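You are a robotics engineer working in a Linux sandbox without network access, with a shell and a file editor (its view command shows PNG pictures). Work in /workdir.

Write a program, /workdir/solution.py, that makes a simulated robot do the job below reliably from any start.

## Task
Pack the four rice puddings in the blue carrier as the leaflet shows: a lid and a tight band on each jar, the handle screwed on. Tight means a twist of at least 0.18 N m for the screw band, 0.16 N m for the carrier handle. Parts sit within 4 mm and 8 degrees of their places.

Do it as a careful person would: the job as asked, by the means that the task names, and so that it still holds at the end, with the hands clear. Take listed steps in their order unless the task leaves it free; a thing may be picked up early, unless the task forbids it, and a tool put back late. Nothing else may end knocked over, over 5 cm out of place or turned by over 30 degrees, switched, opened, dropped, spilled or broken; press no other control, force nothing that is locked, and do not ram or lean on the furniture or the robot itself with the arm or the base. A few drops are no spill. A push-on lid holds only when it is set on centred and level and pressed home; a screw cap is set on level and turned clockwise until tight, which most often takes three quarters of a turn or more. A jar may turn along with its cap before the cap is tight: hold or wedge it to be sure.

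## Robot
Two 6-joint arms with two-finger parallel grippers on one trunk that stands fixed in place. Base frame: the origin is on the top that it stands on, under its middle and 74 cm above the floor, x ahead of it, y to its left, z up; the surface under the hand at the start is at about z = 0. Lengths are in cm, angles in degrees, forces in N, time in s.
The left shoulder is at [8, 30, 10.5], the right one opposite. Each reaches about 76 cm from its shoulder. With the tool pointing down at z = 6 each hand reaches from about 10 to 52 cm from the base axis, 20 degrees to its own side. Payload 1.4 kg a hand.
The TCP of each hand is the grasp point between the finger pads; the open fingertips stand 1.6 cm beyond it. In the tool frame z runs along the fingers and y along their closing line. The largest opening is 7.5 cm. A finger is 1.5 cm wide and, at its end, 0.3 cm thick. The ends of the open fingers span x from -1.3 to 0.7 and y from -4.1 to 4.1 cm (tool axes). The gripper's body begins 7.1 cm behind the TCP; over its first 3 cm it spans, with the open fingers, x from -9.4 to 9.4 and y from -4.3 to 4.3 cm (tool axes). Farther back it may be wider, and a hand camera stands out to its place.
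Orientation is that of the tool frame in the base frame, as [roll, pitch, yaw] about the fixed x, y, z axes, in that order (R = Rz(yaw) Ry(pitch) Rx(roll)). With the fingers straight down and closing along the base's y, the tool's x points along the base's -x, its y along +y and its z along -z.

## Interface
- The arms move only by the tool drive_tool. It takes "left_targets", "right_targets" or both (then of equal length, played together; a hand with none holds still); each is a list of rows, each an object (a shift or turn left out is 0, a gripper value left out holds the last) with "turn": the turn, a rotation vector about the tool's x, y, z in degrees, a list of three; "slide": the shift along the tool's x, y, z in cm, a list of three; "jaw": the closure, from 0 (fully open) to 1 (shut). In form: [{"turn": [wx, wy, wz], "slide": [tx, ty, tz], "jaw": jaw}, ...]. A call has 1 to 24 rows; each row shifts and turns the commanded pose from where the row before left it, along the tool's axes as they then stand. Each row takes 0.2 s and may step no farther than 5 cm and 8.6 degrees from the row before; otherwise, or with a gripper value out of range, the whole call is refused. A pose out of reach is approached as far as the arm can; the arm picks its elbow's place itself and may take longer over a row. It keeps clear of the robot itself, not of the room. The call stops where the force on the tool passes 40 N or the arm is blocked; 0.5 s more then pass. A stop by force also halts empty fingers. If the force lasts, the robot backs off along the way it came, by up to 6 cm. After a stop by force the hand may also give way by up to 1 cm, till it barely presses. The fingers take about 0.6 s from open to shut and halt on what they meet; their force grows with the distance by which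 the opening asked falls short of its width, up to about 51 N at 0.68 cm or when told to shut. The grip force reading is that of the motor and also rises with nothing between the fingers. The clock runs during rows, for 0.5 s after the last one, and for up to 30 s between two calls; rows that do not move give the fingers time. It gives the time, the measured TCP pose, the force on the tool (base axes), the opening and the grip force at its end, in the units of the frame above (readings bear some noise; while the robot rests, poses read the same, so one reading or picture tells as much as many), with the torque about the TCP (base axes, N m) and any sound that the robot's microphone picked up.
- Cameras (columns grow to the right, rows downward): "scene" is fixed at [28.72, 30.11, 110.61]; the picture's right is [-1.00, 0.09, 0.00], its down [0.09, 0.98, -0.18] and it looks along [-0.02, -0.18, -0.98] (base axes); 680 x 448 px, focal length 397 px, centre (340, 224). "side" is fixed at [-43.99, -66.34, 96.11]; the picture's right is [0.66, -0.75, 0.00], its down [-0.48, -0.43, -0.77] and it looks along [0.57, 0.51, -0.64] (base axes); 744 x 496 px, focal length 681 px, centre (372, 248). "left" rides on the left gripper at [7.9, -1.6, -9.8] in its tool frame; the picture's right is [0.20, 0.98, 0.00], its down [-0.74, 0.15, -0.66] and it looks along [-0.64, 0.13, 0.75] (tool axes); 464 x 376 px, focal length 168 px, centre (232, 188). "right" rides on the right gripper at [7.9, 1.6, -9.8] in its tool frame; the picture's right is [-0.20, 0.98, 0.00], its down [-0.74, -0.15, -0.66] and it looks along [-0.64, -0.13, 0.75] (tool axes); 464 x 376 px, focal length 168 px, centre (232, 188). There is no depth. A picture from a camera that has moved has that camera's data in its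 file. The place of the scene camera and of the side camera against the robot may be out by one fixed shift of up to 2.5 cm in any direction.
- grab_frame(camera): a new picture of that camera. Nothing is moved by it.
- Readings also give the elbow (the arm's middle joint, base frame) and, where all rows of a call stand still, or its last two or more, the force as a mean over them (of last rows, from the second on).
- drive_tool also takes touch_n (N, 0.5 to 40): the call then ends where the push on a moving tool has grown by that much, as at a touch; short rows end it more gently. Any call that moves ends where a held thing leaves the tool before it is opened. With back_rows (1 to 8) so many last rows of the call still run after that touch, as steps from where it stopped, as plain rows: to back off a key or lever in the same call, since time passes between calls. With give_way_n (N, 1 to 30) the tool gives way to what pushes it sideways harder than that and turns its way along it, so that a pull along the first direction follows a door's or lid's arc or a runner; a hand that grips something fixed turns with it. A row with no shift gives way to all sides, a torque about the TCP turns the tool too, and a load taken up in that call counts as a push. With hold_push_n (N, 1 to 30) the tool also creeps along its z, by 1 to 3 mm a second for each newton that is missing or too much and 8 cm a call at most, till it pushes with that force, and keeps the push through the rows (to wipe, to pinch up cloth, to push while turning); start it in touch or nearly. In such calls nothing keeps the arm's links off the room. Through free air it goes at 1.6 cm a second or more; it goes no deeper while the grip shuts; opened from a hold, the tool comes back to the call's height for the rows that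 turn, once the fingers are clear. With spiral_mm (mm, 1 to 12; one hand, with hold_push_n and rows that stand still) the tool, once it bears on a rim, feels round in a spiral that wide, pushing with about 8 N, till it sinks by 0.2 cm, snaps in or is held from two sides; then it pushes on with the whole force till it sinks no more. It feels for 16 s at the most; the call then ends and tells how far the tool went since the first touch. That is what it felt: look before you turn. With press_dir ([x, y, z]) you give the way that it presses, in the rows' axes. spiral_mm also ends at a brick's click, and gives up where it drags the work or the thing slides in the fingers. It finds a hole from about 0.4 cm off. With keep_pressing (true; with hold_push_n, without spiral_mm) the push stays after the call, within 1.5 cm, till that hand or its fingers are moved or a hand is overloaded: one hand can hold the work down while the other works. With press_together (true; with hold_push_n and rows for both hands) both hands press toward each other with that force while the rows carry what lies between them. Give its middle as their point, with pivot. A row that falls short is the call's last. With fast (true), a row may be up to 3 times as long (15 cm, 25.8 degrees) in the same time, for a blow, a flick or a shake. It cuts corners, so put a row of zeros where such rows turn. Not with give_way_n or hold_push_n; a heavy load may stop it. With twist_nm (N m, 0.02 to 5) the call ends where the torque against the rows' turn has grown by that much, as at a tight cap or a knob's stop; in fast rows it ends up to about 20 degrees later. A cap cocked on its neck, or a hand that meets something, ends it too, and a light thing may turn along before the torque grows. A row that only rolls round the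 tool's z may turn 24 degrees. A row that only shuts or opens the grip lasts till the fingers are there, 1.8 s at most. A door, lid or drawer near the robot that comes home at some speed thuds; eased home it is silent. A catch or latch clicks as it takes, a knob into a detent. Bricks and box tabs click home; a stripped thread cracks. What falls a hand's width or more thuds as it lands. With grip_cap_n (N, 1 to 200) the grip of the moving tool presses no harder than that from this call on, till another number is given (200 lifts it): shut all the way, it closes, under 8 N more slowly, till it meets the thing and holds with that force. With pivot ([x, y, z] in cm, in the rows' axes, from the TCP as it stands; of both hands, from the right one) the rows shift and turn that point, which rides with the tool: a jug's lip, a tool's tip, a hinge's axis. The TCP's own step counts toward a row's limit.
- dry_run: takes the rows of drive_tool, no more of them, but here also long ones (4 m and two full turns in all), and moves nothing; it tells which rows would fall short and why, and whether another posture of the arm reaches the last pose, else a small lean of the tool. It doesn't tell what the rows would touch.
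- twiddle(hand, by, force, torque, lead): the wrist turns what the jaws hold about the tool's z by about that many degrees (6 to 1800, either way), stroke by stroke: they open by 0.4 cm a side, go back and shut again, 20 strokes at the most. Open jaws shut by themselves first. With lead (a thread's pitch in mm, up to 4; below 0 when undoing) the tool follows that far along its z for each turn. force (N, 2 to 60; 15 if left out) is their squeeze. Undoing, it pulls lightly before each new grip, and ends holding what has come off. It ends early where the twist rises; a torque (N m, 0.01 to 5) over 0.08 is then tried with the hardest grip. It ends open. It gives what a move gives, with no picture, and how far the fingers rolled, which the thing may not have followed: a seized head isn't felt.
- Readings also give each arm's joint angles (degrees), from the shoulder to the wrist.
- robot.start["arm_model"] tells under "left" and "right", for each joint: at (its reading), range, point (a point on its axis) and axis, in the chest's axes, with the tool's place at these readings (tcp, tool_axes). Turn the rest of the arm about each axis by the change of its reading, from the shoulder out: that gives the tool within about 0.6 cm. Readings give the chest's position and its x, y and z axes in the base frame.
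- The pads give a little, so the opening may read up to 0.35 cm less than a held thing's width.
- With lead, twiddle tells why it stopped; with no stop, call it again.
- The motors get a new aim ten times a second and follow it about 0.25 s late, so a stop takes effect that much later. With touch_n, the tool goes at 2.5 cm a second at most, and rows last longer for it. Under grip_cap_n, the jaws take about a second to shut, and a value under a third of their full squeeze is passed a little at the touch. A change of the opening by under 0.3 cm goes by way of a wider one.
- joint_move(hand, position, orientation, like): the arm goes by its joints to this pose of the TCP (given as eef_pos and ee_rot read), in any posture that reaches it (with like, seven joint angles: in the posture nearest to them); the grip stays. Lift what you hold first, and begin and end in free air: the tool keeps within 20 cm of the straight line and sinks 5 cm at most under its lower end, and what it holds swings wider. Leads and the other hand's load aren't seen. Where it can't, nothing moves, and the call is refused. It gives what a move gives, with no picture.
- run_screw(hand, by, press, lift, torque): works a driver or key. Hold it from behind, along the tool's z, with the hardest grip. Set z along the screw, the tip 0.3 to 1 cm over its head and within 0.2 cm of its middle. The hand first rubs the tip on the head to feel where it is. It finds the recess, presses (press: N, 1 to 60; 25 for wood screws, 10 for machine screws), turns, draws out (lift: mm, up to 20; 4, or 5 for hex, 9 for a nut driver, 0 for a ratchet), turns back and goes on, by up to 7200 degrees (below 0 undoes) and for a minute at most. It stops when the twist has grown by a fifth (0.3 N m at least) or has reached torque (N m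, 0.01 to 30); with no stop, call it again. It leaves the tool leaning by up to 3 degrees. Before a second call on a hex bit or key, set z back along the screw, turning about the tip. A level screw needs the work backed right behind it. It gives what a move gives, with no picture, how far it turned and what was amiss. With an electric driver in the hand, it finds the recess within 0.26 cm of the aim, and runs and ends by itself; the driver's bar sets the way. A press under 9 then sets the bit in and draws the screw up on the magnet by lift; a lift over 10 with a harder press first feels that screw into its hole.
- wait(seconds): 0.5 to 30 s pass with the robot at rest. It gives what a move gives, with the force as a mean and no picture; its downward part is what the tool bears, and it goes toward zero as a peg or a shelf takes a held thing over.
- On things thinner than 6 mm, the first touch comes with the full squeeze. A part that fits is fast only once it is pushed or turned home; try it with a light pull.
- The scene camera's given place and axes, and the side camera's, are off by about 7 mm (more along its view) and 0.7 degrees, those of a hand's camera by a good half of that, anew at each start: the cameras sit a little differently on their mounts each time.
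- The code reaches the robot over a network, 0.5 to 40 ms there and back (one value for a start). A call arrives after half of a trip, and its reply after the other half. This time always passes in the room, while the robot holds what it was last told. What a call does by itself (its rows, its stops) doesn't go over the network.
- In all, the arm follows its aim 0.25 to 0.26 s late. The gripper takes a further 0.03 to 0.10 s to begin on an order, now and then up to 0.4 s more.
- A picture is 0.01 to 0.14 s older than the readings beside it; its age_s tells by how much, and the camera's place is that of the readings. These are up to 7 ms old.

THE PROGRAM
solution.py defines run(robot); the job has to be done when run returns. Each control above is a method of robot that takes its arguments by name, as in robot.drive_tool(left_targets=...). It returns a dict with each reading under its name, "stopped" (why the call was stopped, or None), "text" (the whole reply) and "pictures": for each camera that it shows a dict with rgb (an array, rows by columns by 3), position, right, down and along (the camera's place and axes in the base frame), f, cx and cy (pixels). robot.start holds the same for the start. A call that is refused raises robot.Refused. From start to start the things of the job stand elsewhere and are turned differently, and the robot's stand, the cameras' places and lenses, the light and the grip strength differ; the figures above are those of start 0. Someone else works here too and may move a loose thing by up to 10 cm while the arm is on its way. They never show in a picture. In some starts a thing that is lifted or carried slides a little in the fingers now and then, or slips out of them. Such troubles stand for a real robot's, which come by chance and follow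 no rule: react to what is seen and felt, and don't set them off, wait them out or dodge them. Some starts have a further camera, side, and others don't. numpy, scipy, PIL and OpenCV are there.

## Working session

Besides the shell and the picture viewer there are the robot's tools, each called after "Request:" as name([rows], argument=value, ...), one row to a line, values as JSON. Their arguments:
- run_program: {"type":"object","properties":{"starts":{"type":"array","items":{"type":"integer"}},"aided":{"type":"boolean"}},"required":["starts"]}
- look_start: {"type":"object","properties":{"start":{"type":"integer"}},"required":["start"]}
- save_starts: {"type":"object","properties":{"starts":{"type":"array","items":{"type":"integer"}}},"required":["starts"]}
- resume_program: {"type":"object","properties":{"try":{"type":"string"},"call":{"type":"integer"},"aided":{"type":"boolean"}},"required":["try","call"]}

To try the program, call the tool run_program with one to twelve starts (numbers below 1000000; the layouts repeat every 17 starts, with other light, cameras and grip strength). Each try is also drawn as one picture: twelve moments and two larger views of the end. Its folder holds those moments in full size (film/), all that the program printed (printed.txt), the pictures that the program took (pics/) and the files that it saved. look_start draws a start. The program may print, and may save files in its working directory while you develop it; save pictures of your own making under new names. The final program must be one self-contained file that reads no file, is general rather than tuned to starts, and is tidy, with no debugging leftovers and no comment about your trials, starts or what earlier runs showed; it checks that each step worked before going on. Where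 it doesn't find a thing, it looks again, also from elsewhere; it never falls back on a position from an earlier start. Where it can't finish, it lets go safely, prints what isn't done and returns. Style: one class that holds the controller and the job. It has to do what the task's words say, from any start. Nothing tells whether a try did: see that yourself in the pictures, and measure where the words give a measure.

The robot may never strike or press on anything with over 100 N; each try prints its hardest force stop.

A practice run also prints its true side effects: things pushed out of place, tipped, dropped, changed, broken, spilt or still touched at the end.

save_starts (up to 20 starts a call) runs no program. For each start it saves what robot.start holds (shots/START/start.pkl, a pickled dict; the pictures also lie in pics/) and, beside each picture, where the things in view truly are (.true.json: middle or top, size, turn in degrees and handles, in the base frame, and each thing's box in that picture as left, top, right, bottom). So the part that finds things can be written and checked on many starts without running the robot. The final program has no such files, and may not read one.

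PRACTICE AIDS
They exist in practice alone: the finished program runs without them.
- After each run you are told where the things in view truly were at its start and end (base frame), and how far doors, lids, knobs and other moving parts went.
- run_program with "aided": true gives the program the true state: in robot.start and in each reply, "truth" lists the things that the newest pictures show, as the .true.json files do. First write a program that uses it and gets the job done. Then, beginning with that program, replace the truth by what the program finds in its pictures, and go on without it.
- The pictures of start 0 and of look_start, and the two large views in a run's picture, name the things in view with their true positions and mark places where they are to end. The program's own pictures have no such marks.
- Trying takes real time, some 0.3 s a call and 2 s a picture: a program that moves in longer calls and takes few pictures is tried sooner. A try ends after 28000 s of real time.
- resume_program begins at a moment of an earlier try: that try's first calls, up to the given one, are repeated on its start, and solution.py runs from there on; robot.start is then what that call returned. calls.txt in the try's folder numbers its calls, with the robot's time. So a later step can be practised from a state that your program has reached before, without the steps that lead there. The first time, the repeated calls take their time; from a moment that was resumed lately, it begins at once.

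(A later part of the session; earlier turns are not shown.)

```bash
cd /workdir && cat src/g_plan.py src/d_kinds.py
```

```text
# ------------------------------------------------------------------------------------- planning

STRETCHED = -36 * DEG
TABLE_AND_TRUNK = (200, 200, 0, -50, -.2), (0, 0, 5.2, 0, 9), (0, 0, 3.6, 0, 14), (0, 0, 2.3, 0, 90)


def room_around(arm, things, clutter):
    """What an arm has to keep clear of."""
    solids = [(np.eye(4), solid) for solid in TABLE_AND_TRUNK]
    solids += [(thing.pose, solid) for thing in things for solid in thing.kind.solids]
    solids += [(thing.pose @ along(Y, peg), (0, 0, .4, 0, 2)) for thing in things if thing.kind is BOARD for peg in (-9, 9)]
    solids += [(shift(centre), (0, 0, radius + 2, -radius - 2, radius + 2))
               for centre, radius in zip(*arm_balls(arm.other, arm.other.parked, 4)) if not .2 < radius < 1.7]
    solids += [(arm.other.base, (0, 0, 4.5, -11, 5))]
    solids += [(each.base, (3.6, 10, 0, -11, -10)) for each in (arm, arm.other)]
    poses, sizes = (np.array(column, np.float32) for column in zip(*solids))
    return Record(poses=poses, sizes=sizes, clutter=clutter)


def distances(room, points):
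    """How far each point lies from the nearest solid."""
    flat = points.reshape(-1, 3).astype(np.float32)
    nearest = np.full(len(flat), 12, np.float32)
    for pose, (length, width, radius, bottom, top) in zip(room.poses, room.sizes):
        x, y, z = ((flat - place(pose)) @ pose[:3, :3]).T
        x, y = abs(x) - length, abs(y) - width
        side = np.sqrt(x.clip(0) ** 2 + y.clip(0) ** 2) + np.maximum(x, y).clip(None, 0) - radius
        level = np.maximum(bottom - z, z - top)
        gap = np.sqrt(side.clip(0) ** 2 + level.clip(0) ** 2) + np.maximum(side, level).clip(None, 0)
        nearest = np.minimum(nearest, gap)
    return nearest.reshape(points.shape[:-1])


def clutter_at(room, points):
    cells = (points - np.r_[TABLE_LOW, 0]) / CLUTTER_CELL - .5
    return map_coordinates(room.clutter, np.moveaxis(cells, -1, 0), order=1, mode='nearest')


def own_gap(joints, gap):
    """How near the hand comes to its own arm's pedestal and upper link."""
    frames, balls = link_frames(joints), hand_balls(gap)
    centres = carry(frames[..., 6, :, :], balls[..., :3])
    upper = carry(inv(frames[..., 1, :, :]), centres)
    nearest = np.minimum(np.hypot(norm(centres[..., :2], axis=-1), (centres[..., 2] - 1.5).clip(0)) - 4.4,
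                         np.hypot(norm(upper[..., :2], axis=-1), upper[..., 2].clip(None, 0)) - 2.7)
    return (nearest - balls[..., 3]).min(-1)


def crowding(room, arm, joints, gap, margin, load=None):
    """For a list of postures: the narrowest gap, and a cost for all that is nearer than the margin."""
    centres, radii = arm_balls(arm, joints, gap)
    centres, radii = centres[:, :-3], (radii + .7 * (radii > 1))[:-3]
    if load is not None:
        centres, radii = np.hstack([centres, carry(true_tool(arm, joints), load)]), np.r_[radii, 0 * load[:, 0]]
    own = np.minimum(own_gap(joints, gap) - .5, own_gap(joints + arm.errors[ZEROS], gap))
    worst = np.sort(distances(room, centres) - radii, axis=1)[:, :12]
    clear, pinch = (clutter_at(room, centres) - radii).min(1), clutter_at(room, centres[:, [0, len(FINGER_BALLS)]].mean(1))
    soft = (1 - clear).clip(0) ** 2 / 4 + 4 * (1.5 - pinch).clip(0, 2) ** 2 + (1.7 - own / 1.5).clip(0) ** 2
    return np.minimum(worst[:, 0], own), ((1 - worst / margin).clip(0) ** 2).sum(1) + soft


def joint_path(arm, postures):
    """A dense path of motor poses from an arm's aim through some postures."""
    postures = [solve_joints(arm.aim), *postures]
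    legs = [np.linspace(a, b, 2 + int(abs(a - b).max() / (.1 * DEG)))[1:] for a, b in zip(postures, postures[1:])]
    return np.concatenate([[arm.aim], tool_frame(np.vstack(legs))])


def rows_along(path, pace, most=np.inf):
    """Rows that follow a dense path in even steps; at a pace of 1 they are nearly as long as a row may be."""
    steps = step_of(inv(path[:-1]) @ path[1:])
    run = np.r_[0, np.cumsum(np.maximum(norm(steps[:, :3], axis=1) / 4.4, norm(steps[:, 3:], axis=1) / (7.8 * DEG)))]
    marks = np.searchsorted(run, np.linspace(0, run[-1], int(min(1 + run[-1] / pace, most)), endpoint=False))
    poses = path[np.r_[marks, -1]]
    return [{'slide': step[:3].tolist(), 'turn': (step[3:] / DEG).tolist()} for step in step_of(inv(poses[:-1]) @ poses[1:])]


def way_out(pose):
    """The direction in which a thing that lies so is lifted."""
    return pose[:3, 2] if tilt_of(pose) < 45 * DEG else Z


def tool_costs(room, arm, tools, gaps, lift):
    """How awkward each tool pose is, along with the way up from it; infinite if it can't be done."""
    costs = np.where(carry(tools, hand_balls(4)[:, :3])[..., 2].min(-1) > 0, 0, np.inf)
    for offset in (0 * lift, lift):
        able = np.isfinite(costs)
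        joints = motor_joints(arm, shift(offset) @ tools[able])
        spare = joint_room(joints) / DEG
        more = np.where(spare > 1, (1 - spare / 10).clip(0) ** 2, np.inf)
        more += .15 * joints[:, 5] ** 2 + (joints[:, 2] / DEG / 25 + .6).clip(None, 0) ** 2
        if (spare > 1).any():
            narrowest, cost = crowding(room, arm, joints[spare > 1], (gaps * able)[able][spare > 1], 1.0)
            more[spare > 1] += np.where(narrowest > .2, cost, np.inf)
        costs[able] += more
    return costs


def grip_choices(room, arm, kind, poses):
    """For each of a kind's grips, its cost and its best yaw at a thing that lies so."""
    tools = poses[..., None, None, :, :] @ about(Z, kind.yaws) @ np.array([[each.pose] for each in kind.grips])
    costs = tool_costs(room, arm, tools, np.array([[each.opening] for each in kind.grips]), 2 * Z)
    for failed in arm.failures:
        costs += 4 * np.exp(-norm(step_of(inv(failed) @ tools) / [3, 3, 3, .5, .5, .5], axis=-1) ** 2)
    return costs.min(-1), kind.yaws[costs.argmin(-1)]


def raised(arm, tool, offset):
    """The joints for a shifted tool, leaning outward as far as the wrist needs; None if out of reach."""
    sideways = unit(np.cross(place(tool) - place(arm.base), Z))
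    leans = np.r_[0:50:2, -2:-30:-2] * DEG
    joints = motor_joints(arm, shift(place(tool) + offset) @ about(sideways, leans) @ shift(-place(tool)) @ tool)
    return next(iter(joints[joint_room(joints) > .5 * DEG]), None)


def hover_over(arm, tool, pose, rise):
    """The joints for a hand that is about to grip a thing: above it, and drawn back along the fingers."""
    up = way_out(pose)
    back = up - tool[:3, 2]
    return raised(arm, tool, rise * back / max(back @ up, 1))


def ladder(arm, joints):
    """A posture, and those that raise its tool rung by rung."""
    rungs, tool = [joints], true_tool(arm, joints)
    while len(rungs) < 8 and (higher := raised(arm, tool, 3 * len(rungs) * Z)) is not None:
        rungs.append(higher)
    return rungs


def find_paths(room, arm, goal, gap, load=None, upright=None):
    """Ways to a posture, the best first: up, across and down. A load's upright axis is kept near the vertical."""
    ups, downs, found = ladder(arm, arm.joints), ladder(arm, goal), []
    ways = grid(range(len(ups)), range(len(downs)), (0, -7, 7, -14, 14)).astype(int)
    efforts = abs(ways) @ (.8, .8, .35)
    for effort, (up, down, bulge) in zip(np.sort(efforts), ways[efforts.argsort()]):
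        if len(found) > 25 or (len(found) > 5 and effort > min(cost for cost, _ in found)):
            break
        middle = true_tool(arm, (ups[up] + downs[down]) / 2)
        middle = raised(arm, middle, bulge * unit((place(middle) - place(arm.base)) * [1, 1, 0]))
        path = [joints for joints in (*ups[:up + 1], middle, *downs[down::-1]) if joints is not None]
        legs = [np.linspace(a, b, 2 + int(abs(a - b).max() / (3 * DEG)))[1:] for a, b in zip(path, path[1:])]
        dense = np.vstack([arm.joints, *legs])
        narrowest, costs = crowding(room, arm, dense, gap, 2.5, load)
        if upright is not None:
            tilts = np.arccos(true_tool(arm, dense)[:, 2, :3] @ upright * .9999) / DEG
            costs += ((tilts - max(10, tilts[0], tilts[-1])).clip(0) / 12) ** 2
        if narrowest.min() > min(narrowest[0], narrowest[-1], 1) - .7:
            found.append((costs[1:-1].sum() + 100 * (.5 - narrowest[1:-1]).clip(0).sum() + effort, path[1:]))
    return [path for _, path in sorted(found, key=lambda way: way[0])]


def longest_stroke(room, arm, axis, holding, gap):
    """The yaws, falling, over which a hand can turn clockwise round an upright axis in this grip."""
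    yaws = np.arange(360, 0, -5) * DEG
    joints = motor_joints(arm, axis @ about(Z, yaws) @ holding)
    able = (joint_room(joints) > 2 * DEG) & (abs(joints[:, 5]) < 100 * DEG) & (joints[:, 2] > STRETCHED + 2 * DEG)
    if able.any():
        able[able] = crowding(room, arm, joints[able], gap, 1.0)[0] > .5
    order = np.roll(np.arange(len(yaws)), -able.argmin())
    runs = [run[able[run]] for run in np.split(order, np.flatnonzero(~able[order]))]
    return np.unwrap(yaws[max(runs, key=len)])[:37]


def free_spots(room, things, arm):
    """Level, empty places in an arm's reach, where a thing can be set down to grip it anew."""
    spots = []
    for spot in grid(np.arange(16, 47, 3), np.arange(-45, 46, 3), (0,)):
        outside = board_edge(spot, things)[0]
        spot = spot + (outside < 0) * Z
        around = spot + grid((-3, 0, 3), (-3, 0, 3), (1.5,))
        if abs(outside) > 4.5 and 18 < norm(spot - place(arm.base)) < 55 and all(norm(spot - other) > 5.5 for other in spots):
            if distances(room, around).min() > 1.6 and clutter_at(room, around).min() > 4:
                spots.append(spot)
    return spots


def set_downs(arm, kind, spot):
    """Ways to leave a thing at a spot: each is a pose of rest, with the poses of release and their costs.

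    What is let go aslant on an edge rights itself; it may also be laid on its side.
    """
    away, (edge, steepest) = spot - place(arm.base), kind.footing
    level = shift(spot) @ about(Z, np.arctan2(away[1], away[0]))
    yaws, shares = np.vstack([(0, 0), grid(JAR.yaws, (.35, .7, 1))]).T
    aslant = about(Z, yaws) @ along(X, edge) @ about(Y, shares * steepest * DEG) @ along(X, -edge)
    aslant = along(Z, -carry(aslant, corners_of(kind))[..., 2].min(1).clip(None, 0)) @ aslant
    rolls = (0, 45) if kind is JAR else (0,)
    lying = [level @ tumbled(kind, yaw, 90, roll) for yaw in (-110, 110) for roll in rolls if kind is not LID]
    return ([(rest, rest @ aslant, 6 * shares) for rest in level @ about(Z, np.multiply(rolls, DEG))]
            + [(rest, rest[None], np.full(1, 3.0)) for rest in lying])


def stacked_at(things, pose):
    return [thing for thing in things if thing.seat is not None and norm((place(thing.pose) - place(pose))[:2]) < 2]


def without(things, *left_out):
    return [thing for thing in things if not any(thing is each for each in left_out)]


def choose_move(arms, things, clutter, movers, targets):
    """The best move of one of the movers to one of the targets, or to a spot from where it can go on."""
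    kind = movers[0].kind
    extra = np.array([each.cost for each in kind.grips])

    def choices(arm, poses, *ignored):
        return grip_choices(room_around(arm, without(things, *ignored), clutter), arm, kind, poses)

    def cheapest(picks, places):
        moves = [Record(cost=costs.min(), arm=arm, thing=thing, grip=kind.grips[costs.argmin()], yaw=yaws[costs.argmin()], goal=goal)
                 for arm, thing, (pick_costs, yaws) in picks for hand, goal, place_costs in places if hand is arm
                 for costs in [pick_costs + place_costs + extra]]
        return min(moves, key=lambda move: move.cost)

    def surcharge(arm, pose):
        """Jars go to the far pockets first, so that they needn't be carried over each other."""
        nearness = .12 * max(0, 48 - norm(place(pose) - place(arm.base))) * (kind is JAR)
        return np.where([each.final for each in kind.grips], nearness, np.inf)

    picks = [(arm, thing, choices(arm, thing.pose, thing, *stacked_at(things, thing.pose))) for arm in arms for thing in movers]
    seats = [(arm, Record(seat=seat, pose=pose), surcharge(arm, pose) + choices(arm, pose @ along(Z, kind.travel), *stacked_at(things, pose))[0])
             for arm in arms for seat, pose in targets.items()]
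    move = cheapest(picks, seats)
    for arm in arms:
        easiest = min((costs + extra).min() for hand, _, (costs, _) in picks if hand is arm)
        for spot in free_spots(room_around(arm, things, clutter), things, arm):
            for rest, poses, costs in set_downs(arm, kind, spot) if easiest + 7 < move.cost else ():
                onward = cheapest([(hand, None, choices(hand, rest)) for hand in arms], seats).cost + 4
                onward = min(onward, 14) if tilt_of(rest) > 45 * DEG else onward
                if easiest + onward + costs.min() < move.cost:
                    stops = [(arm, Record(seat=None, pose=pose, rest=rest), own + cost + onward)
                             for pose, own, cost in zip(poses, choices(arm, poses)[0], costs)]
                    move = min(move, cheapest(picks, stops), key=lambda move: move.cost)
    return move if move.cost < 45 else None


# --------------------------------------------------------------------------------------- things

def piece(corners, sides, behind=(), within=(), facing=-np.inf):
    """The hull of some corners as a piece of a thing.

    Its sides say how surely the thing's colour is (+) or isn't (-) inside and outside its outline.
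    The outline counts only where it is not behind, and is within, the pieces with these numbers,
    and for an eye that is higher than facing.
    """
    return Record(corners=corners, sides=sides, behind=behind, within=within, facing=facing)


def rings(*levels, square=0.0):
    """Corners on circles given as (height, radius), or on squares with corners of that radius."""
    angles = (np.arange(32) + .5) * np.pi / 16
    circle = np.c_[np.cos(angles), np.sin(angles), 0 * angles]
    return np.vstack([radius * circle + square * np.sign(circle) + height * Z for height, radius in levels])


def ramp(value, low, high):
    return np.clip((value - low) / (high - low), 0, 1)


def blue_tone(red, blue):
    return ramp(blue - red, .08, .25) * ramp(blue, .02, .1)


def cream_tone(red, blue):
    return ramp(blue, -.07, -.12) * ramp(blue, -.33, -.25) * ramp(red, -.03, .02) * ramp(red, .23, .17)


def jar_tone(red, blue):
    """Cream as it looks in the shade, too."""
    return ramp(blue, -.05, -.1) * ramp(blue, -.45, -.33) * ramp(red, -.03, .02) * ramp(red, .26, .19)


def mint_tone(red, blue):
    return ramp(red, -.04, -.12) * ramp(blue, .13, .07)


def brown_tone(red, blue):
    return ramp(red + .8 * blue, 0, .1) * ramp(red, .15, .28) * ramp(red + 2.5 * blue, .05, -.15)


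def grey_tone(red, blue):
    return ramp(blue, -.3, -.2) * ramp(red, -.11, -.04) * ramp(red, .23, .15)


def board_tone(red, blue):
    return ramp(red, .06, .1) * ramp(red, .29, .22) * ramp(blue, -.15, -.22)


def grip(height, lean, width, cost=0.0, pad=(.25, 0, 1.6), yaw=0, final=True):
    """A way to hold a thing: this point of the pads lies on its axis, and the tool leans from that axis.

    A grip that isn't final serves only to move or turn the thing over, not to seat it.
    """
    return Record(pose=along(Z, height) @ about(Z, yaw * DEG) @ about(Y, (180 - lean) * DEG) @ shift(np.negative(pad)),
                  lean=lean, width=width, opening=min(width + (2.2 if height > 1 else 1.75), 7.45),
                  cost=cost + min(((lean - 20) / 20) ** 2, 2), final=final)


# Each kind has: tone and faint (its colour, and the contrast of its edges), pieces (its shape for
# the eye), solids (half length, half width, corner radius, bottom, top: its shape for the hand),
# grips and yaws (how it can be held), squeeze (the jaws' force), rise (the way out for the fingers),
# tumbles (its tilts after a fall), footing (the edge on which it rocks, and how far it safely may),
# base and seats (what it goes on, and where), entry (the height at
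# which it meets a seat), and pitch and travel (of its thread).
DECK = 2.7
POCKETS = grid((-4.6, 4.6), (-4.6, 4.6), (1,))
ANY_YAW = np.arange(0, 360, 15) * DEG
CARRIER = Record(
    name='carrier', tone=blue_tone, faint=.06, height=DECK,
    pieces=[piece(grid((-9.46, 9.46), (-9.46, 9.46), (0, DECK)), (1, -1)),
            piece(grid((-9.46, 9.46), (-9.46, 9.46), (DECK,)), (1, 1), within=[0]),
            *[piece(pocket + grid((-2.7, 2.7), (-2.7, 2.7), (DECK - 1,)), (1, 1)) for pocket in POCKETS]],
    solids=[(9.5, 9.5, 0, 0, DECK), (0, 0, .5, 0, 4)])
BOARD = Record(
    name='board', tone=board_tone, faint=.04, height=1.0, count=2,
    pieces=[piece(grid((-14, 14), (-13, 13), (1,)), (.7, -.3))],
    solids=[(14, 13, 0, -1, .8)])
JAR = Record(
    name='jar', tone=jar_tone, faint=.04, height=6.6, count=4, base=CARRIER,
    pieces=[piece(np.vstack([rings((0, .9), (.3, 1.2), (5.1, 1.2), square=1.4), rings((5.15, 2.2))]), (.7, -.3)),
            piece(rings((5.15, 2.2), (6.6, 2.2)), (0, 0), behind=[0]),
            piece(rings((5.15, 2.2), (6.6, 2.2)), (0, 0), within=[0], facing=5.3),
            piece(rings((6.6, 1.9)), (0, 0), facing=6.6),
            piece(rings((5.3, 1.78)), (0, 0), within=[3], facing=6.6),
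            piece(rings((5.1, 1.2), square=1.4), (0, 0), behind=[1], within=[0], facing=5.1)],
    solids=[(1.4, 1.4, 1.2, 0, 5.1), (0, 0, 2.2, 4, 6.6)],
    grips=[grip(2.3 + abs(lean) / 100, lean, 5.2) for lean in (-50, -45, -40, -30, -20, -10, 0, 10, 20, 28, 36, 45, 55)]
    + [grip(3.4, lean, 5.2, 1, (-.1, 0, .8)) for lean in (-105, -90, -75, -65, -55, 55, 65, 75, 90, 105)]
    + [grip(3.2, lean, 6.3, 3, (-.1, 0, .8), yaw=45) for lean in (-105, -90, -75, -65, -55, 45, 55, 65, 75, 90, 105)],
    yaws=np.arange(4) * 90 * DEG, squeeze=45, rise=5.5, tumbles=(90, 55, 25, 180), footing=(2.3, 26),
    seats=POCKETS, entry=1.7, pitch=0, travel=0)
LID = Record(
    name='lid', tone=mint_tone, faint=.05, height=2.2, count=4, base=JAR,
    pieces=[piece(rings((.75, 2.25), (.92, 2.25), (1, 2.15)), (.8, -.8), behind=[1]),
            piece(rings((1, .69), (2.1, .64), (2.2, .52)), (.8, 0))],
    solids=[(0, 0, 2.25, 0, 1), (0, 0, .65, 0, 2.2)],
    grips=[grip(1.25 + abs(lean) / 130, lean, 1.3) for lean in (0, 10, 18, 26, 34)], yaws=ANY_YAW,
    squeeze=20, rise=3.5, tumbles=(0, 30, 143), footing=(1.5, 60),
    seats=POCKETS + 6 * Z, entry=.6, pitch=0, travel=0)
BAND = Record(
    name='band', tone=grey_tone, faint=.08, height=1.6, count=4, base=LID,
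    pieces=[piece(rings((0, 2.69), (1.45, 2.62), (1.6, 2.55)), (.3, -.2)),
            piece(rings((1.6, 2.55)), (.7, 0), within=[0]),
            piece(rings((1.6, 1.62)), (0, .7))],
    solids=[(0, 0, 2.65, 0, 1.6)],
    grips=[grip(.35 + abs(lean) / 130, lean, 5.25) for lean in (0, 10, 18, 26, 34)], yaws=ANY_YAW,
    squeeze=30, rise=4.0, tumbles=(0, 30, 90, 180), footing=(2.65, 55),
    seats=POCKETS + 5.7 * Z, entry=.9, pitch=.33, travel=.42)
HANDLE = Record(
    name='handle', tone=brown_tone, faint=.08, height=12.2, count=1, base=CARRIER,
    pieces=[piece(rings((0, 1.38), (1.6, 1.38), (2.05, .95)), (.7, -.4), behind=[1, 2]),
            piece(rings((2.05, .95), (8.9, .95)), (.7, -.4), behind=[0, 2]),
            piece(rings((8.9, .95), (10.1, 1.78), (11.45, 1.78), (12.2, 1.05)), (.7, -.4), behind=[1]),
            piece(rings((1.6, 1.38)), (.5, .5), behind=[1, 2], within=[0], facing=1.6)],
    solids=[(0, 0, 1.4, 0, 2), (0, 0, 1, 0, 10), (0, 0, 1.8, 9.4, 12.2)],
    grips=[grip(10.85, lean, 3.6, pad=(-.4, 0, .2)) for lean in (5, 15, 24, 32, 40)]
    + [grip(10.85, lean, 3.6, pad=(-.3, 0, .6), final=lean < 50) for lean in (48, 56, 64, 72, 80, 90)]
    + [grip(height, lean, 2.0, pad=(-.1, 0, .85), final=False)
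       for height, lean in ((7.3, -105), (7.3, -90), (7.3, -75), (7.3, -65), (6.5, 73), (4.4, 73), (4.4, 85), (4.4, 100))],
    yaws=ANY_YAW, squeeze=40, rise=4.0, tumbles=(88, 70, 45, 20), footing=(1.35, 4),
    seats=DECK * Z[None], entry=.8, pitch=.15, travel=.5)
PARTS = JAR, LID, BAND, HANDLE


def is_part(thing):
    return any(thing.kind is kind for kind in PARTS)


def corners_of(kind):
    return np.vstack([each.corners for each in kind.pieces])


def shown_kind(thing):
    """A thing's kind, less what a pocket hides of it."""
    if thing.seat is None:
        return thing.kind
    floor = [-np.inf, -np.inf, DECK - thing.kind.seats[0, 2]]
    pieces = [Record(**{**vars(each), 'corners': np.maximum(each.corners, floor)}) for each in thing.kind.pieces]
    return Record(**{**vars(thing.kind), 'pieces': pieces})
```

```bash
cd /workdir && cp -r src src_015 && cat src/f_find.py src/c_fit.py
```

```text
# ---------------------------------------------------------------------------- finding the things

TABLE_LOW, TABLE_HIGH, CELL = (4, -68), (64, 72), .3
CLUTTER_CELL = 1.5
ROBOT_FEET = np.array([(6, 30), (6, -30), (0, 0)])


def table_votes(views, height, measure, steepness=1):
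    """The mean over all views of what they show on a level plane; steep views may count more."""
    points = plane(TABLE_LOW, TABLE_HIGH, CELL, height).astype(np.float32)
    total, weights = 0, .3 ** steepness
    for view in views:
        rays, pixels = place(view.eye).astype(np.float32) - points, project(view, points)
        weight = sample(view.open, pixels) * (25 * rays[..., 2] / np.einsum('ijk,ijk->ij', rays, rays)) ** steepness
        total, weights = total + weight * measure(view, sample(view.image, pixels)), weights + weight
    return total / weights


def tone_votes(views, height, tone):
    return table_votes(views, height, lambda view, colours: tone(*tint(colours, view.arm.white)))


def edge_directions(view, colours):
    """Edges as complex numbers of twice their angle, so that dark-to-light and light-to-dark agree."""
    shade = np.log(colours + 20)
    doubled = ((cv2.Sobel(shade, -1, 0, 1) + 1j * cv2.Sobel(shade, -1, 1, 0)) ** 2).sum(2)
    return doubled / (abs(doubled) + .5)


def ring_votes(views, height, radii):
    edges = table_votes(views, height, edge_directions, steepness=3)
    around = plane((-3.3, -3.3), (3.4, 3.4), CELL, 0) @ [1, 1j, 0]
    stencil = np.exp(2j * np.angle(around)) * sum(np.exp(-.5 * ((abs(around) - r) / .2) ** 2) for r in radii)
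    return (cv2.filter2D(edges.real, -1, stencil.real) + cv2.filter2D(edges.imag, -1, stencil.imag)) / abs(stencil).sum()


def blobs(votes, radius):
    near, far = (cv2.GaussianBlur(votes, (0, 0), share * radius / CELL) for share in (.4, 1.6))
    return near - far


def peaks(votes, count, apart=3.0):
    points = plane(TABLE_LOW, TABLE_HIGH, CELL, 0)
    highest = votes == cv2.dilate(votes, np.ones((2 * int(apart / CELL) + 1,) * 2))
    return points[highest][np.argsort(-votes[highest])[:count]]


def board_edge(spot, things):
    """How far a spot lies outside the nearest board, and the way that leads off that board."""
    edges = [(np.inf, X)]
    for board in (thing for thing in things if thing.kind is BOARD):
        local = place(inv(board.pose) @ shift(spot))[:2]
        side = (abs(local) - (14, 13)).argmax()
        edges.append(((abs(local) - (14, 13)).max(), np.sign(local[side]) * board.pose[:3, side]))
    return min(edges, key=lambda edge: edge[0])


def rests(kind, spot, things):
    """The ways in which a thing may stand with its middle over a spot: on the table, a board or its edge."""
    outside, way = board_edge(spot, things)
    poses = [shift(spot)] * int(outside > .5) + [shift(spot + Z)] * int(outside < 2)
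    for tilt in np.array([13, 23]) * DEG if -1 < outside < 5 else ():
        poses.append(shift(spot + np.sin(tilt) * (2.4 * Z - kind.height / 2 * way)) @ about(np.cross(Z, way), tilt))
    return [pose @ about(Z, yaw * DEG) for pose in poses for yaw in ((0, 30, 60) if kind is JAR else (0,))]


def tumbled(kind, yaw, tilt, roll):
    """The pose of a thing that is so turned, with its middle over the origin and its lowest point level with it."""
    pose = about(Z, yaw * DEG) @ about(Y, tilt * DEG) @ about(Z, roll * DEG) @ along(Z, -kind.height / 2)
    return along(Z, -carry(pose, corners_of(kind))[:, 2].min()) @ pose


def fallen_guesses(views, kind, things):
    """Lists of poses, one list for each place to which a thing of this kind may have fallen."""
    parts = [thing for thing in things if is_part(thing)]
    views = [Record(**{**vars(view), 'open': sight_of(view, kind, parts).mask}) for view in views]
    middle = {'jar': 3, 'lid': 1, 'band': 1.5, 'handle': 1.6}[kind.name]
    floors = 0, 1, DECK
    if kind is BAND:
        votes = [ring_votes(views, floor + middle, (1.6, 2.65)) for floor in floors]
    else:
        votes = [blobs(tone_votes(views, floor + middle, cream_tone if kind is JAR else kind.tone), 2.8) for floor in floors]
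    for spot in peaks(np.max(votes, 0), 4):
        floor = DECK if abs(place(inv(things[0].pose) @ shift(spot))).max() < 9.5 else 1.0 * (board_edge(spot, things)[0] < 0)
        yield [shift(spot + floor * Z) @ tumbled(kind, yaw, tilt, roll) for tilt in kind.tumbles
               for yaw in np.linspace(0, 360, 1 + int(12 * np.sin(tilt * DEG)), endpoint=False)
               for roll in ((0, 45) if kind is JAR else (0,))]


def guesses(views, kind, things):
    """Lists of poses, one list for each place where a thing of this kind may be."""
    if kind is BOARD:
        votes, points = tone_votes(views, 1, board_tone)[::2, ::2], plane(TABLE_LOW, TABLE_HIGH, CELL, 0)[::2, ::2]
        for _ in range(3):
            pose = best_rectangle(votes, points, (14, 13), np.arange(0, 180, 3) * DEG)[1]
            votes = votes * (abs(carry(inv(pose), points)).max(-1) > 14)
            yield [pose, pose @ about(Z, 90 * DEG)]
    elif kind is JAR:
        rims = np.max([ring_votes(views, height, (1.9, 2.2, 2.7)) for height in (5.2, 6.2)], 0)
        for spot in peaks(blobs(tone_votes(views, 3.5, cream_tone), 3) + .5 * blobs(rims, 1.5), 10):
            yield rests(kind, spot, things)
    elif kind is LID:
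        for spot in peaks(blobs(tone_votes(views, 1.5, mint_tone), 2.2), 8):
            yield rests(kind, spot, things) + [shift(spot + Z) @ about(X, 3 * DEG)]
    elif kind is BAND:
        for spot in peaks(np.max([ring_votes(views, height, (1.6, 2.65)) for height in (1.6, 2.1, 2.6)], 0), 10):
            yield rests(kind, spot, things) + [shift(spot + Z) @ about(X, 3 * DEG)]
    else:
        low, middle, high = (tone_votes(views, height, brown_tone) for height in (2, 7, 11))
        for spot in peaks(np.minimum(blobs(high, 1.8), blobs(middle, 1.8)), 3):
            yield rests(kind, spot, things)
        points, low = plane(TABLE_LOW, TABLE_HIGH, CELL, 0), low - .5 * middle
        for _ in range(4):
            pose = best_rectangle(low, points, (6, 1.3), np.arange(0, 180, 8) * DEG)[1]
            low = low * (norm(points - place(pose), axis=-1) > 4)
            yield [pose @ along(Z, 1.9) @ about(Y, way * 87 * DEG) @ along(Z, slide - 6.1)
                   for way in (1, -1) for slide in (-1.5, 0, 1.5)]


def in_front(view, spot, things):
    """The parts that are nearer to the eye than a spot."""
    eye = place(view.eye)
    return [thing for thing in things if is_part(thing)
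            and 0 < (middle_of(thing) - eye) @ unit(spot - eye) < norm(spot - eye) - 1.2]


def best_views(views, spot, count=8):
    clear = [view for view in views if sees(view, spot + grid((-1.5, 1.5), (-1.5, 1.5), (0,))).all()]
    return sorted(clear, key=lambda view: norm(place(view.eye) - spot))[:count]


def leeway(pose):
    """How far a fit may take a thing from a guess: what stands level stays so."""
    return (2, 2, .08, .3, .3, 30) if tilt_of(pose) < 2 * DEG else (2, 2, .5, 12, 12, 30)


def refit(sights, pose, spread):
    """Fits a thing whose pose is roughly known. A jar's turn shows only faintly, so several are tried."""
    turns = np.array([0, -15, 15, -30, 30, 45] if sights and sights[0].kind is JAR else [0]) * DEG
    return max((fit_pose(sights, turned, spread, (5, 3, 2, 1.2, 1, 1)) for turned in pose @ about(Z, turns)),
               key=lambda fit: fit.score)


def fit_hold(view, hold, others):
    """Fits a held thing, which may have slid down in the fingers or swung between them."""
    kind, gripped, last = hold.thing.kind, view.tool @ hold.first, view.tool @ hold.pose
    pads = view.tool @ along(Z, .8) @ about(Y, (hold.grip.lean - 180) * DEG)
    view, corners = Record(**{**vars(view), 'open': view.open.copy()}), carry(hold.first, corners_of(kind))
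    fill_hull(view.open, project(view, carry(view.tool, corners[corners[:, 0] > .7])), 1, grow=1)
    view.open[[0, 1, 2, -3, -2, -1]] = view.open[:, [0, 1, 2, -3, -2, -1]] = 0
    sight = sight_of(view, kind, [other for other in in_front(view, place(last), others) if middle_of(other)[2] > last[2, 3]])
    fits = []
    for guess in [last] + [along(Z, -slide) @ pads @ about(Y, swing * DEG) @ inv(pads) @ gripped
                           for slide, swing in grid(np.arange(0, min(kind.height / 2, 2.5), .6), (0, -8, 8, -17, 17))]:
        fit = fit_pose([sight], guess, (.4, .1, .4, 1.5, 4, 4), (7, 4, 3, 2, 1.2, 1)[2 * (guess is last):], pivot=pads)
        fits.append((fit.score + .04 * alike(fit.pose, last), fit))
    return max(fits, key=lambda fit: fit[0])[1]


def find_all(views, kind, things, places):
    """All things of a kind that the views show, the surest first."""
    found = []
    for poses in places:
        spot = place(poses[0] @ along(Z, kind.height / 2))
        sights = [sight_of(view, kind, in_front(view, spot, things)) for view in best_views(views, spot)]
        fits = []
        for pose in poses:
            rough = fit_pose(sights[:5], pose, leeway(pose), (7, 4, 2, 1.5))
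            fits.append((rough.score, rough.pose, pose))
        fits = [fit_pose(sights, rough, leeway(pose), (3.5, 2, 1.2, 1, 1), prior=pose)
                for _, rough, pose in sorted(fits, key=lambda fit: -fit[0])[:3]]
        fit = max(fits, key=lambda f: f.score + .05 * (tilt_of(f.pose) < .4 * DEG))
        if kind is JAR and fit.score > .5:
            fit = refit(sights, fit.pose, leeway(fit.pose))
        if len(fit.scores) > 1 and norm(ROBOT_FEET - place(fit.pose)[:2], axis=1).min() > 7:
            found.append(Record(kind=kind, pose=fit.pose, score=fit.score))
    return sorted(found, key=lambda thing: -thing.score)


def clutter_distances(views, things):
    """A grid of distances to whatever else stands around the work: all that is never seen as wood or wall."""
    shape = np.ceil(np.r_[np.subtract(TABLE_HIGH, TABLE_LOW), 30] / CLUTTER_CELL).astype(int)
    points = CLUTTER_CELL * (np.moveaxis(np.indices(shape), 0, -1) + .5) + np.r_[TABLE_LOW, 0]
    seen = empty = 0
    for view in views:
        red, blue = tint(cv2.blur(view.image, (3, 3)), view.arm.white)
        seen, empty = seen + sees(view, points), empty + sees(view, points, view.open * (blue < -.11) * (red < -.85 * blue))
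    known = [carry(thing.pose, 1.4 * thing.kind.pieces[0].corners if thing.kind is not BOARD
                   else thing.kind.pieces[0].corners)[:, :2] for thing in things]
    work = np.zeros(shape[:2], np.uint8)
    fill_hull(work, ((np.vstack(known + [ROBOT_FEET * [1, 1.3]]) - TABLE_LOW) / CLUTTER_CELL - .5)[:, ::-1], 1, grow=1)
    solid = binary_opening((seen >= 3) & (empty < .08 * seen) & (work == 0)[..., None], np.ones((2, 2, 1)))
    solid[0, 0, 0] = True
    return CLUTTER_CELL * (distance_transform_edt(~solid) - .5)


def silhouette(piece, eye):
    """A piece's outline as a loop of rays from the eye, and the outward normal of each link."""
    rays = piece.corners - eye
    ahead = unit(np.clip(0, rays.min(0), rays.max(0)))
    across = unit(np.cross(ahead, [.48, .6, .64]))
    flat = rays @ np.c_[across, np.cross(ahead, across)] / np.maximum(rays @ ahead, 1e-3)[:, None]
    order = cv2.convexHull(flat.astype(np.float32), returnPoints=False).ravel()
    rays = rays[np.r_[order, order[0]]]
    return rays, unit(np.cross(rays[1:], rays[:-1]))


def contour(view, kind, pose):
    """Points on a thing's edges in its own frame, a pixel's length across each, and the piece it is of."""
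    eye = place(inv(pose) @ view.eye)
    outlines = [silhouette(piece, eye) for piece in kind.pieces]
    found = []
    for index, (piece, (loop, normals)) in enumerate(zip(kind.pieces, outlines)):
        run = np.r_[0, np.cumsum(norm(np.diff(unit(loop), axis=0), axis=1))] * view.focal
        marks = np.arange(0.5, run[-1], max(2.0, run[-1] / 150))
        rays = np.stack([np.interp(marks, run, column) for column in loop.T], -1)
        across = normals[np.searchsorted(run, marks) - 1] * norm(rays, axis=1, keepdims=True) / view.focal
        keep = np.full(len(rays), eye[2] > piece.facing)
        for other in piece.behind:
            keep &= (unit(rays) @ outlines[other][1].T).max(1) * view.focal > 0.5
        for other in piece.within:
            keep &= (unit(rays) @ outlines[other][1].T).max(1) * view.focal < -2
        found.append((rays[keep] + eye, across[keep], np.full(keep.sum(), index)))
    return [np.concatenate(column) for column in zip(*found)]


def middle_of(thing):
    return place(thing.pose @ along(Z, thing.kind.height / 2))


def sight_of(view, kind, hiders=(), offset=np.eye(4)):
    """A view of a kind of thing, with a mask of where neither the hand nor any of the hiders is."""
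    mask = view.open.copy()
    for thing in hiders:
        for part in thing.kind.pieces:
            fill_hull(mask, project(view, carry(thing.pose, part.corners)), 0, grow=1)
    return Record(view=view, kind=kind, mask=mask, offset=offset)


def match_edges(sight, pose, reach):
    """For each edge point in sight: how far off the likeliest edge of the picture lies, and how good it is."""
    view, kind = sight.view, sight.kind
    points, across, owner = contour(view, kind, pose @ sight.offset)
    points, across = carry(sight.offset, points), across @ sight.offset[:3, :3].T
    seen = sees(view, carry(pose, points), sight.mask)
    if seen.sum() < 8:
        return None
    points, across, owner = points[seen], across[seen], owner[seen]
    span = np.ceil(2 * reach) + 2.5
    offsets = np.arange(-span, span + .1, .5)
    colours = sample(view.image, project(view, carry(pose, points[:, None] + offsets[:, None] * across[:, None])),
                     cv2.INTER_CUBIC)
    slope = norm(colours[:, 6:-2] - colours[:, 2:-6], axis=2)
    before, peak, after = slope[:, :-2], slope[:, 1:-1], slope[:, 2:]
    tone = kind.tone(*tint(colours, view.arm.white))
    inside, outside = tone[:, 1:-9], tone[:, 9:-1]
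    inner, outer = np.array([piece.sides for piece in kind.pieces])[owner].T[..., None]
    contrast = peak / (kind.faint * (colours[:, 5:-5].mean(2) + 40))
    quality = (((peak >= before) & (peak > after)) * contrast ** 2 / (1 + contrast ** 2)
               * (1 - abs(inner) * abs(inside - (inner > 0))) * (1 - abs(outer) * abs(outside - (outer > 0))))
    offsets = offsets[5:-5] + .25 * (before - after) / np.minimum(before - 2 * peak + after, -1e-3)
    best = np.arange(len(points)), (quality * np.exp(-.5 * (offsets / reach) ** 2)).argmax(1)
    pull = across / (across ** 2).sum(1, keepdims=True)
    return Record(offsets=offsets[best].clip(-span, span), quality=quality[best], profile=quality, share=seen.mean(),
                  slopes=np.c_[pull, np.cross(points, pull)])


DICE = np.random.default_rng(0).normal(size=(1500, 6)) * np.linspace(0, 1, 1500)[:, None] ** .25


def likeliest_step(slopes, profile, stiffness, reach):
    """Tries many steps of a pose at once, and gives the one that puts most of its points on edges."""
    profile = cv2.blur(cv2.dilate(profile.astype(np.float32), np.ones((1, 4))), (4, 1), anchor=(1, 0))
    profile[:, [0, -1]] = profile.mean()
    steps = DICE @ np.linalg.cholesky(inv(slopes.T @ slopes / len(slopes) / (.7 * reach) ** 2 + stiffness)).T
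    rows = np.arange(0, len(slopes), 1 + len(slopes) // 300)
    columns = (2 * steps @ slopes[rows].T + profile.shape[1] / 2).clip(0, profile.shape[1] - 1).astype(int)
    return steps[np.argsort(profile[rows, columns].sum(1))[-1]]


def fit_pose(sights, pose, spread, reaches, prior=None, pivot=None):
    """Moves a thing's pose till its edges lie on those in the pictures.

    The spread says how far (cm, degrees) it may lie from the prior, in the table's axes or at a
    pivot's; the reaches say how far edges are sought in each round. The score, from 0 to 1, is the
    share of edges that were found.
    """
    prior = pose if prior is None else prior
    local = inv(shift(place(prior)) if pivot is None else pivot) @ prior
    turn = local[:3, :3]
    scaled = np.block([[turn, np.cross(place(local), turn.T).T], [0 * turn, turn]]) / (spread * ERROR_UNITS[BASE])[:, None]
    stiffness = scaled.T @ scaled
    fit = Record(pose=pose, score=0.0, scores=np.zeros(0), count=0, share=0.0, certainty=0 * stiffness)
    for reach in reaches:
        matches = [m for m in (match_edges(sight, fit.pose, reach) for sight in sights) if m]
        if not matches:
            fit.score = 0.0
            break
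        slopes, offsets, quality, profile = (np.concatenate([getattr(m, name) for m in matches])
                                             for name in ('slopes', 'offsets', 'quality', 'profile'))
        if reach > 3:
            fit.pose = fit.pose @ pose_of(likeliest_step(slopes, profile, stiffness, reach))
            continue
        away, step = step_of(inv(prior) @ fit.pose), np.zeros(6)
        for scale in (reach, .7 * reach, .5 * reach, .4 * reach):
            weights = quality / (1 + ((offsets - slopes @ step) / scale) ** 2) ** 2 / (4 * max(1.0, scale ** 2))
            fit.certainty = slopes.T * weights @ slopes
            step = np.linalg.solve(fit.certainty + stiffness, slopes.T @ (weights * offsets) - stiffness @ away)
        fit.pose = fit.pose @ pose_of(step)
        hits = [m.quality * np.exp(-.5 * ((m.offsets - m.slopes @ step) / .8) ** 2) for m in matches]
        fit.score, fit.scores = np.concatenate(hits).mean(), np.array([hit.mean() for hit in hits])
        fit.count, fit.share = len(quality), max(m.share for m in matches)
    return fit
```

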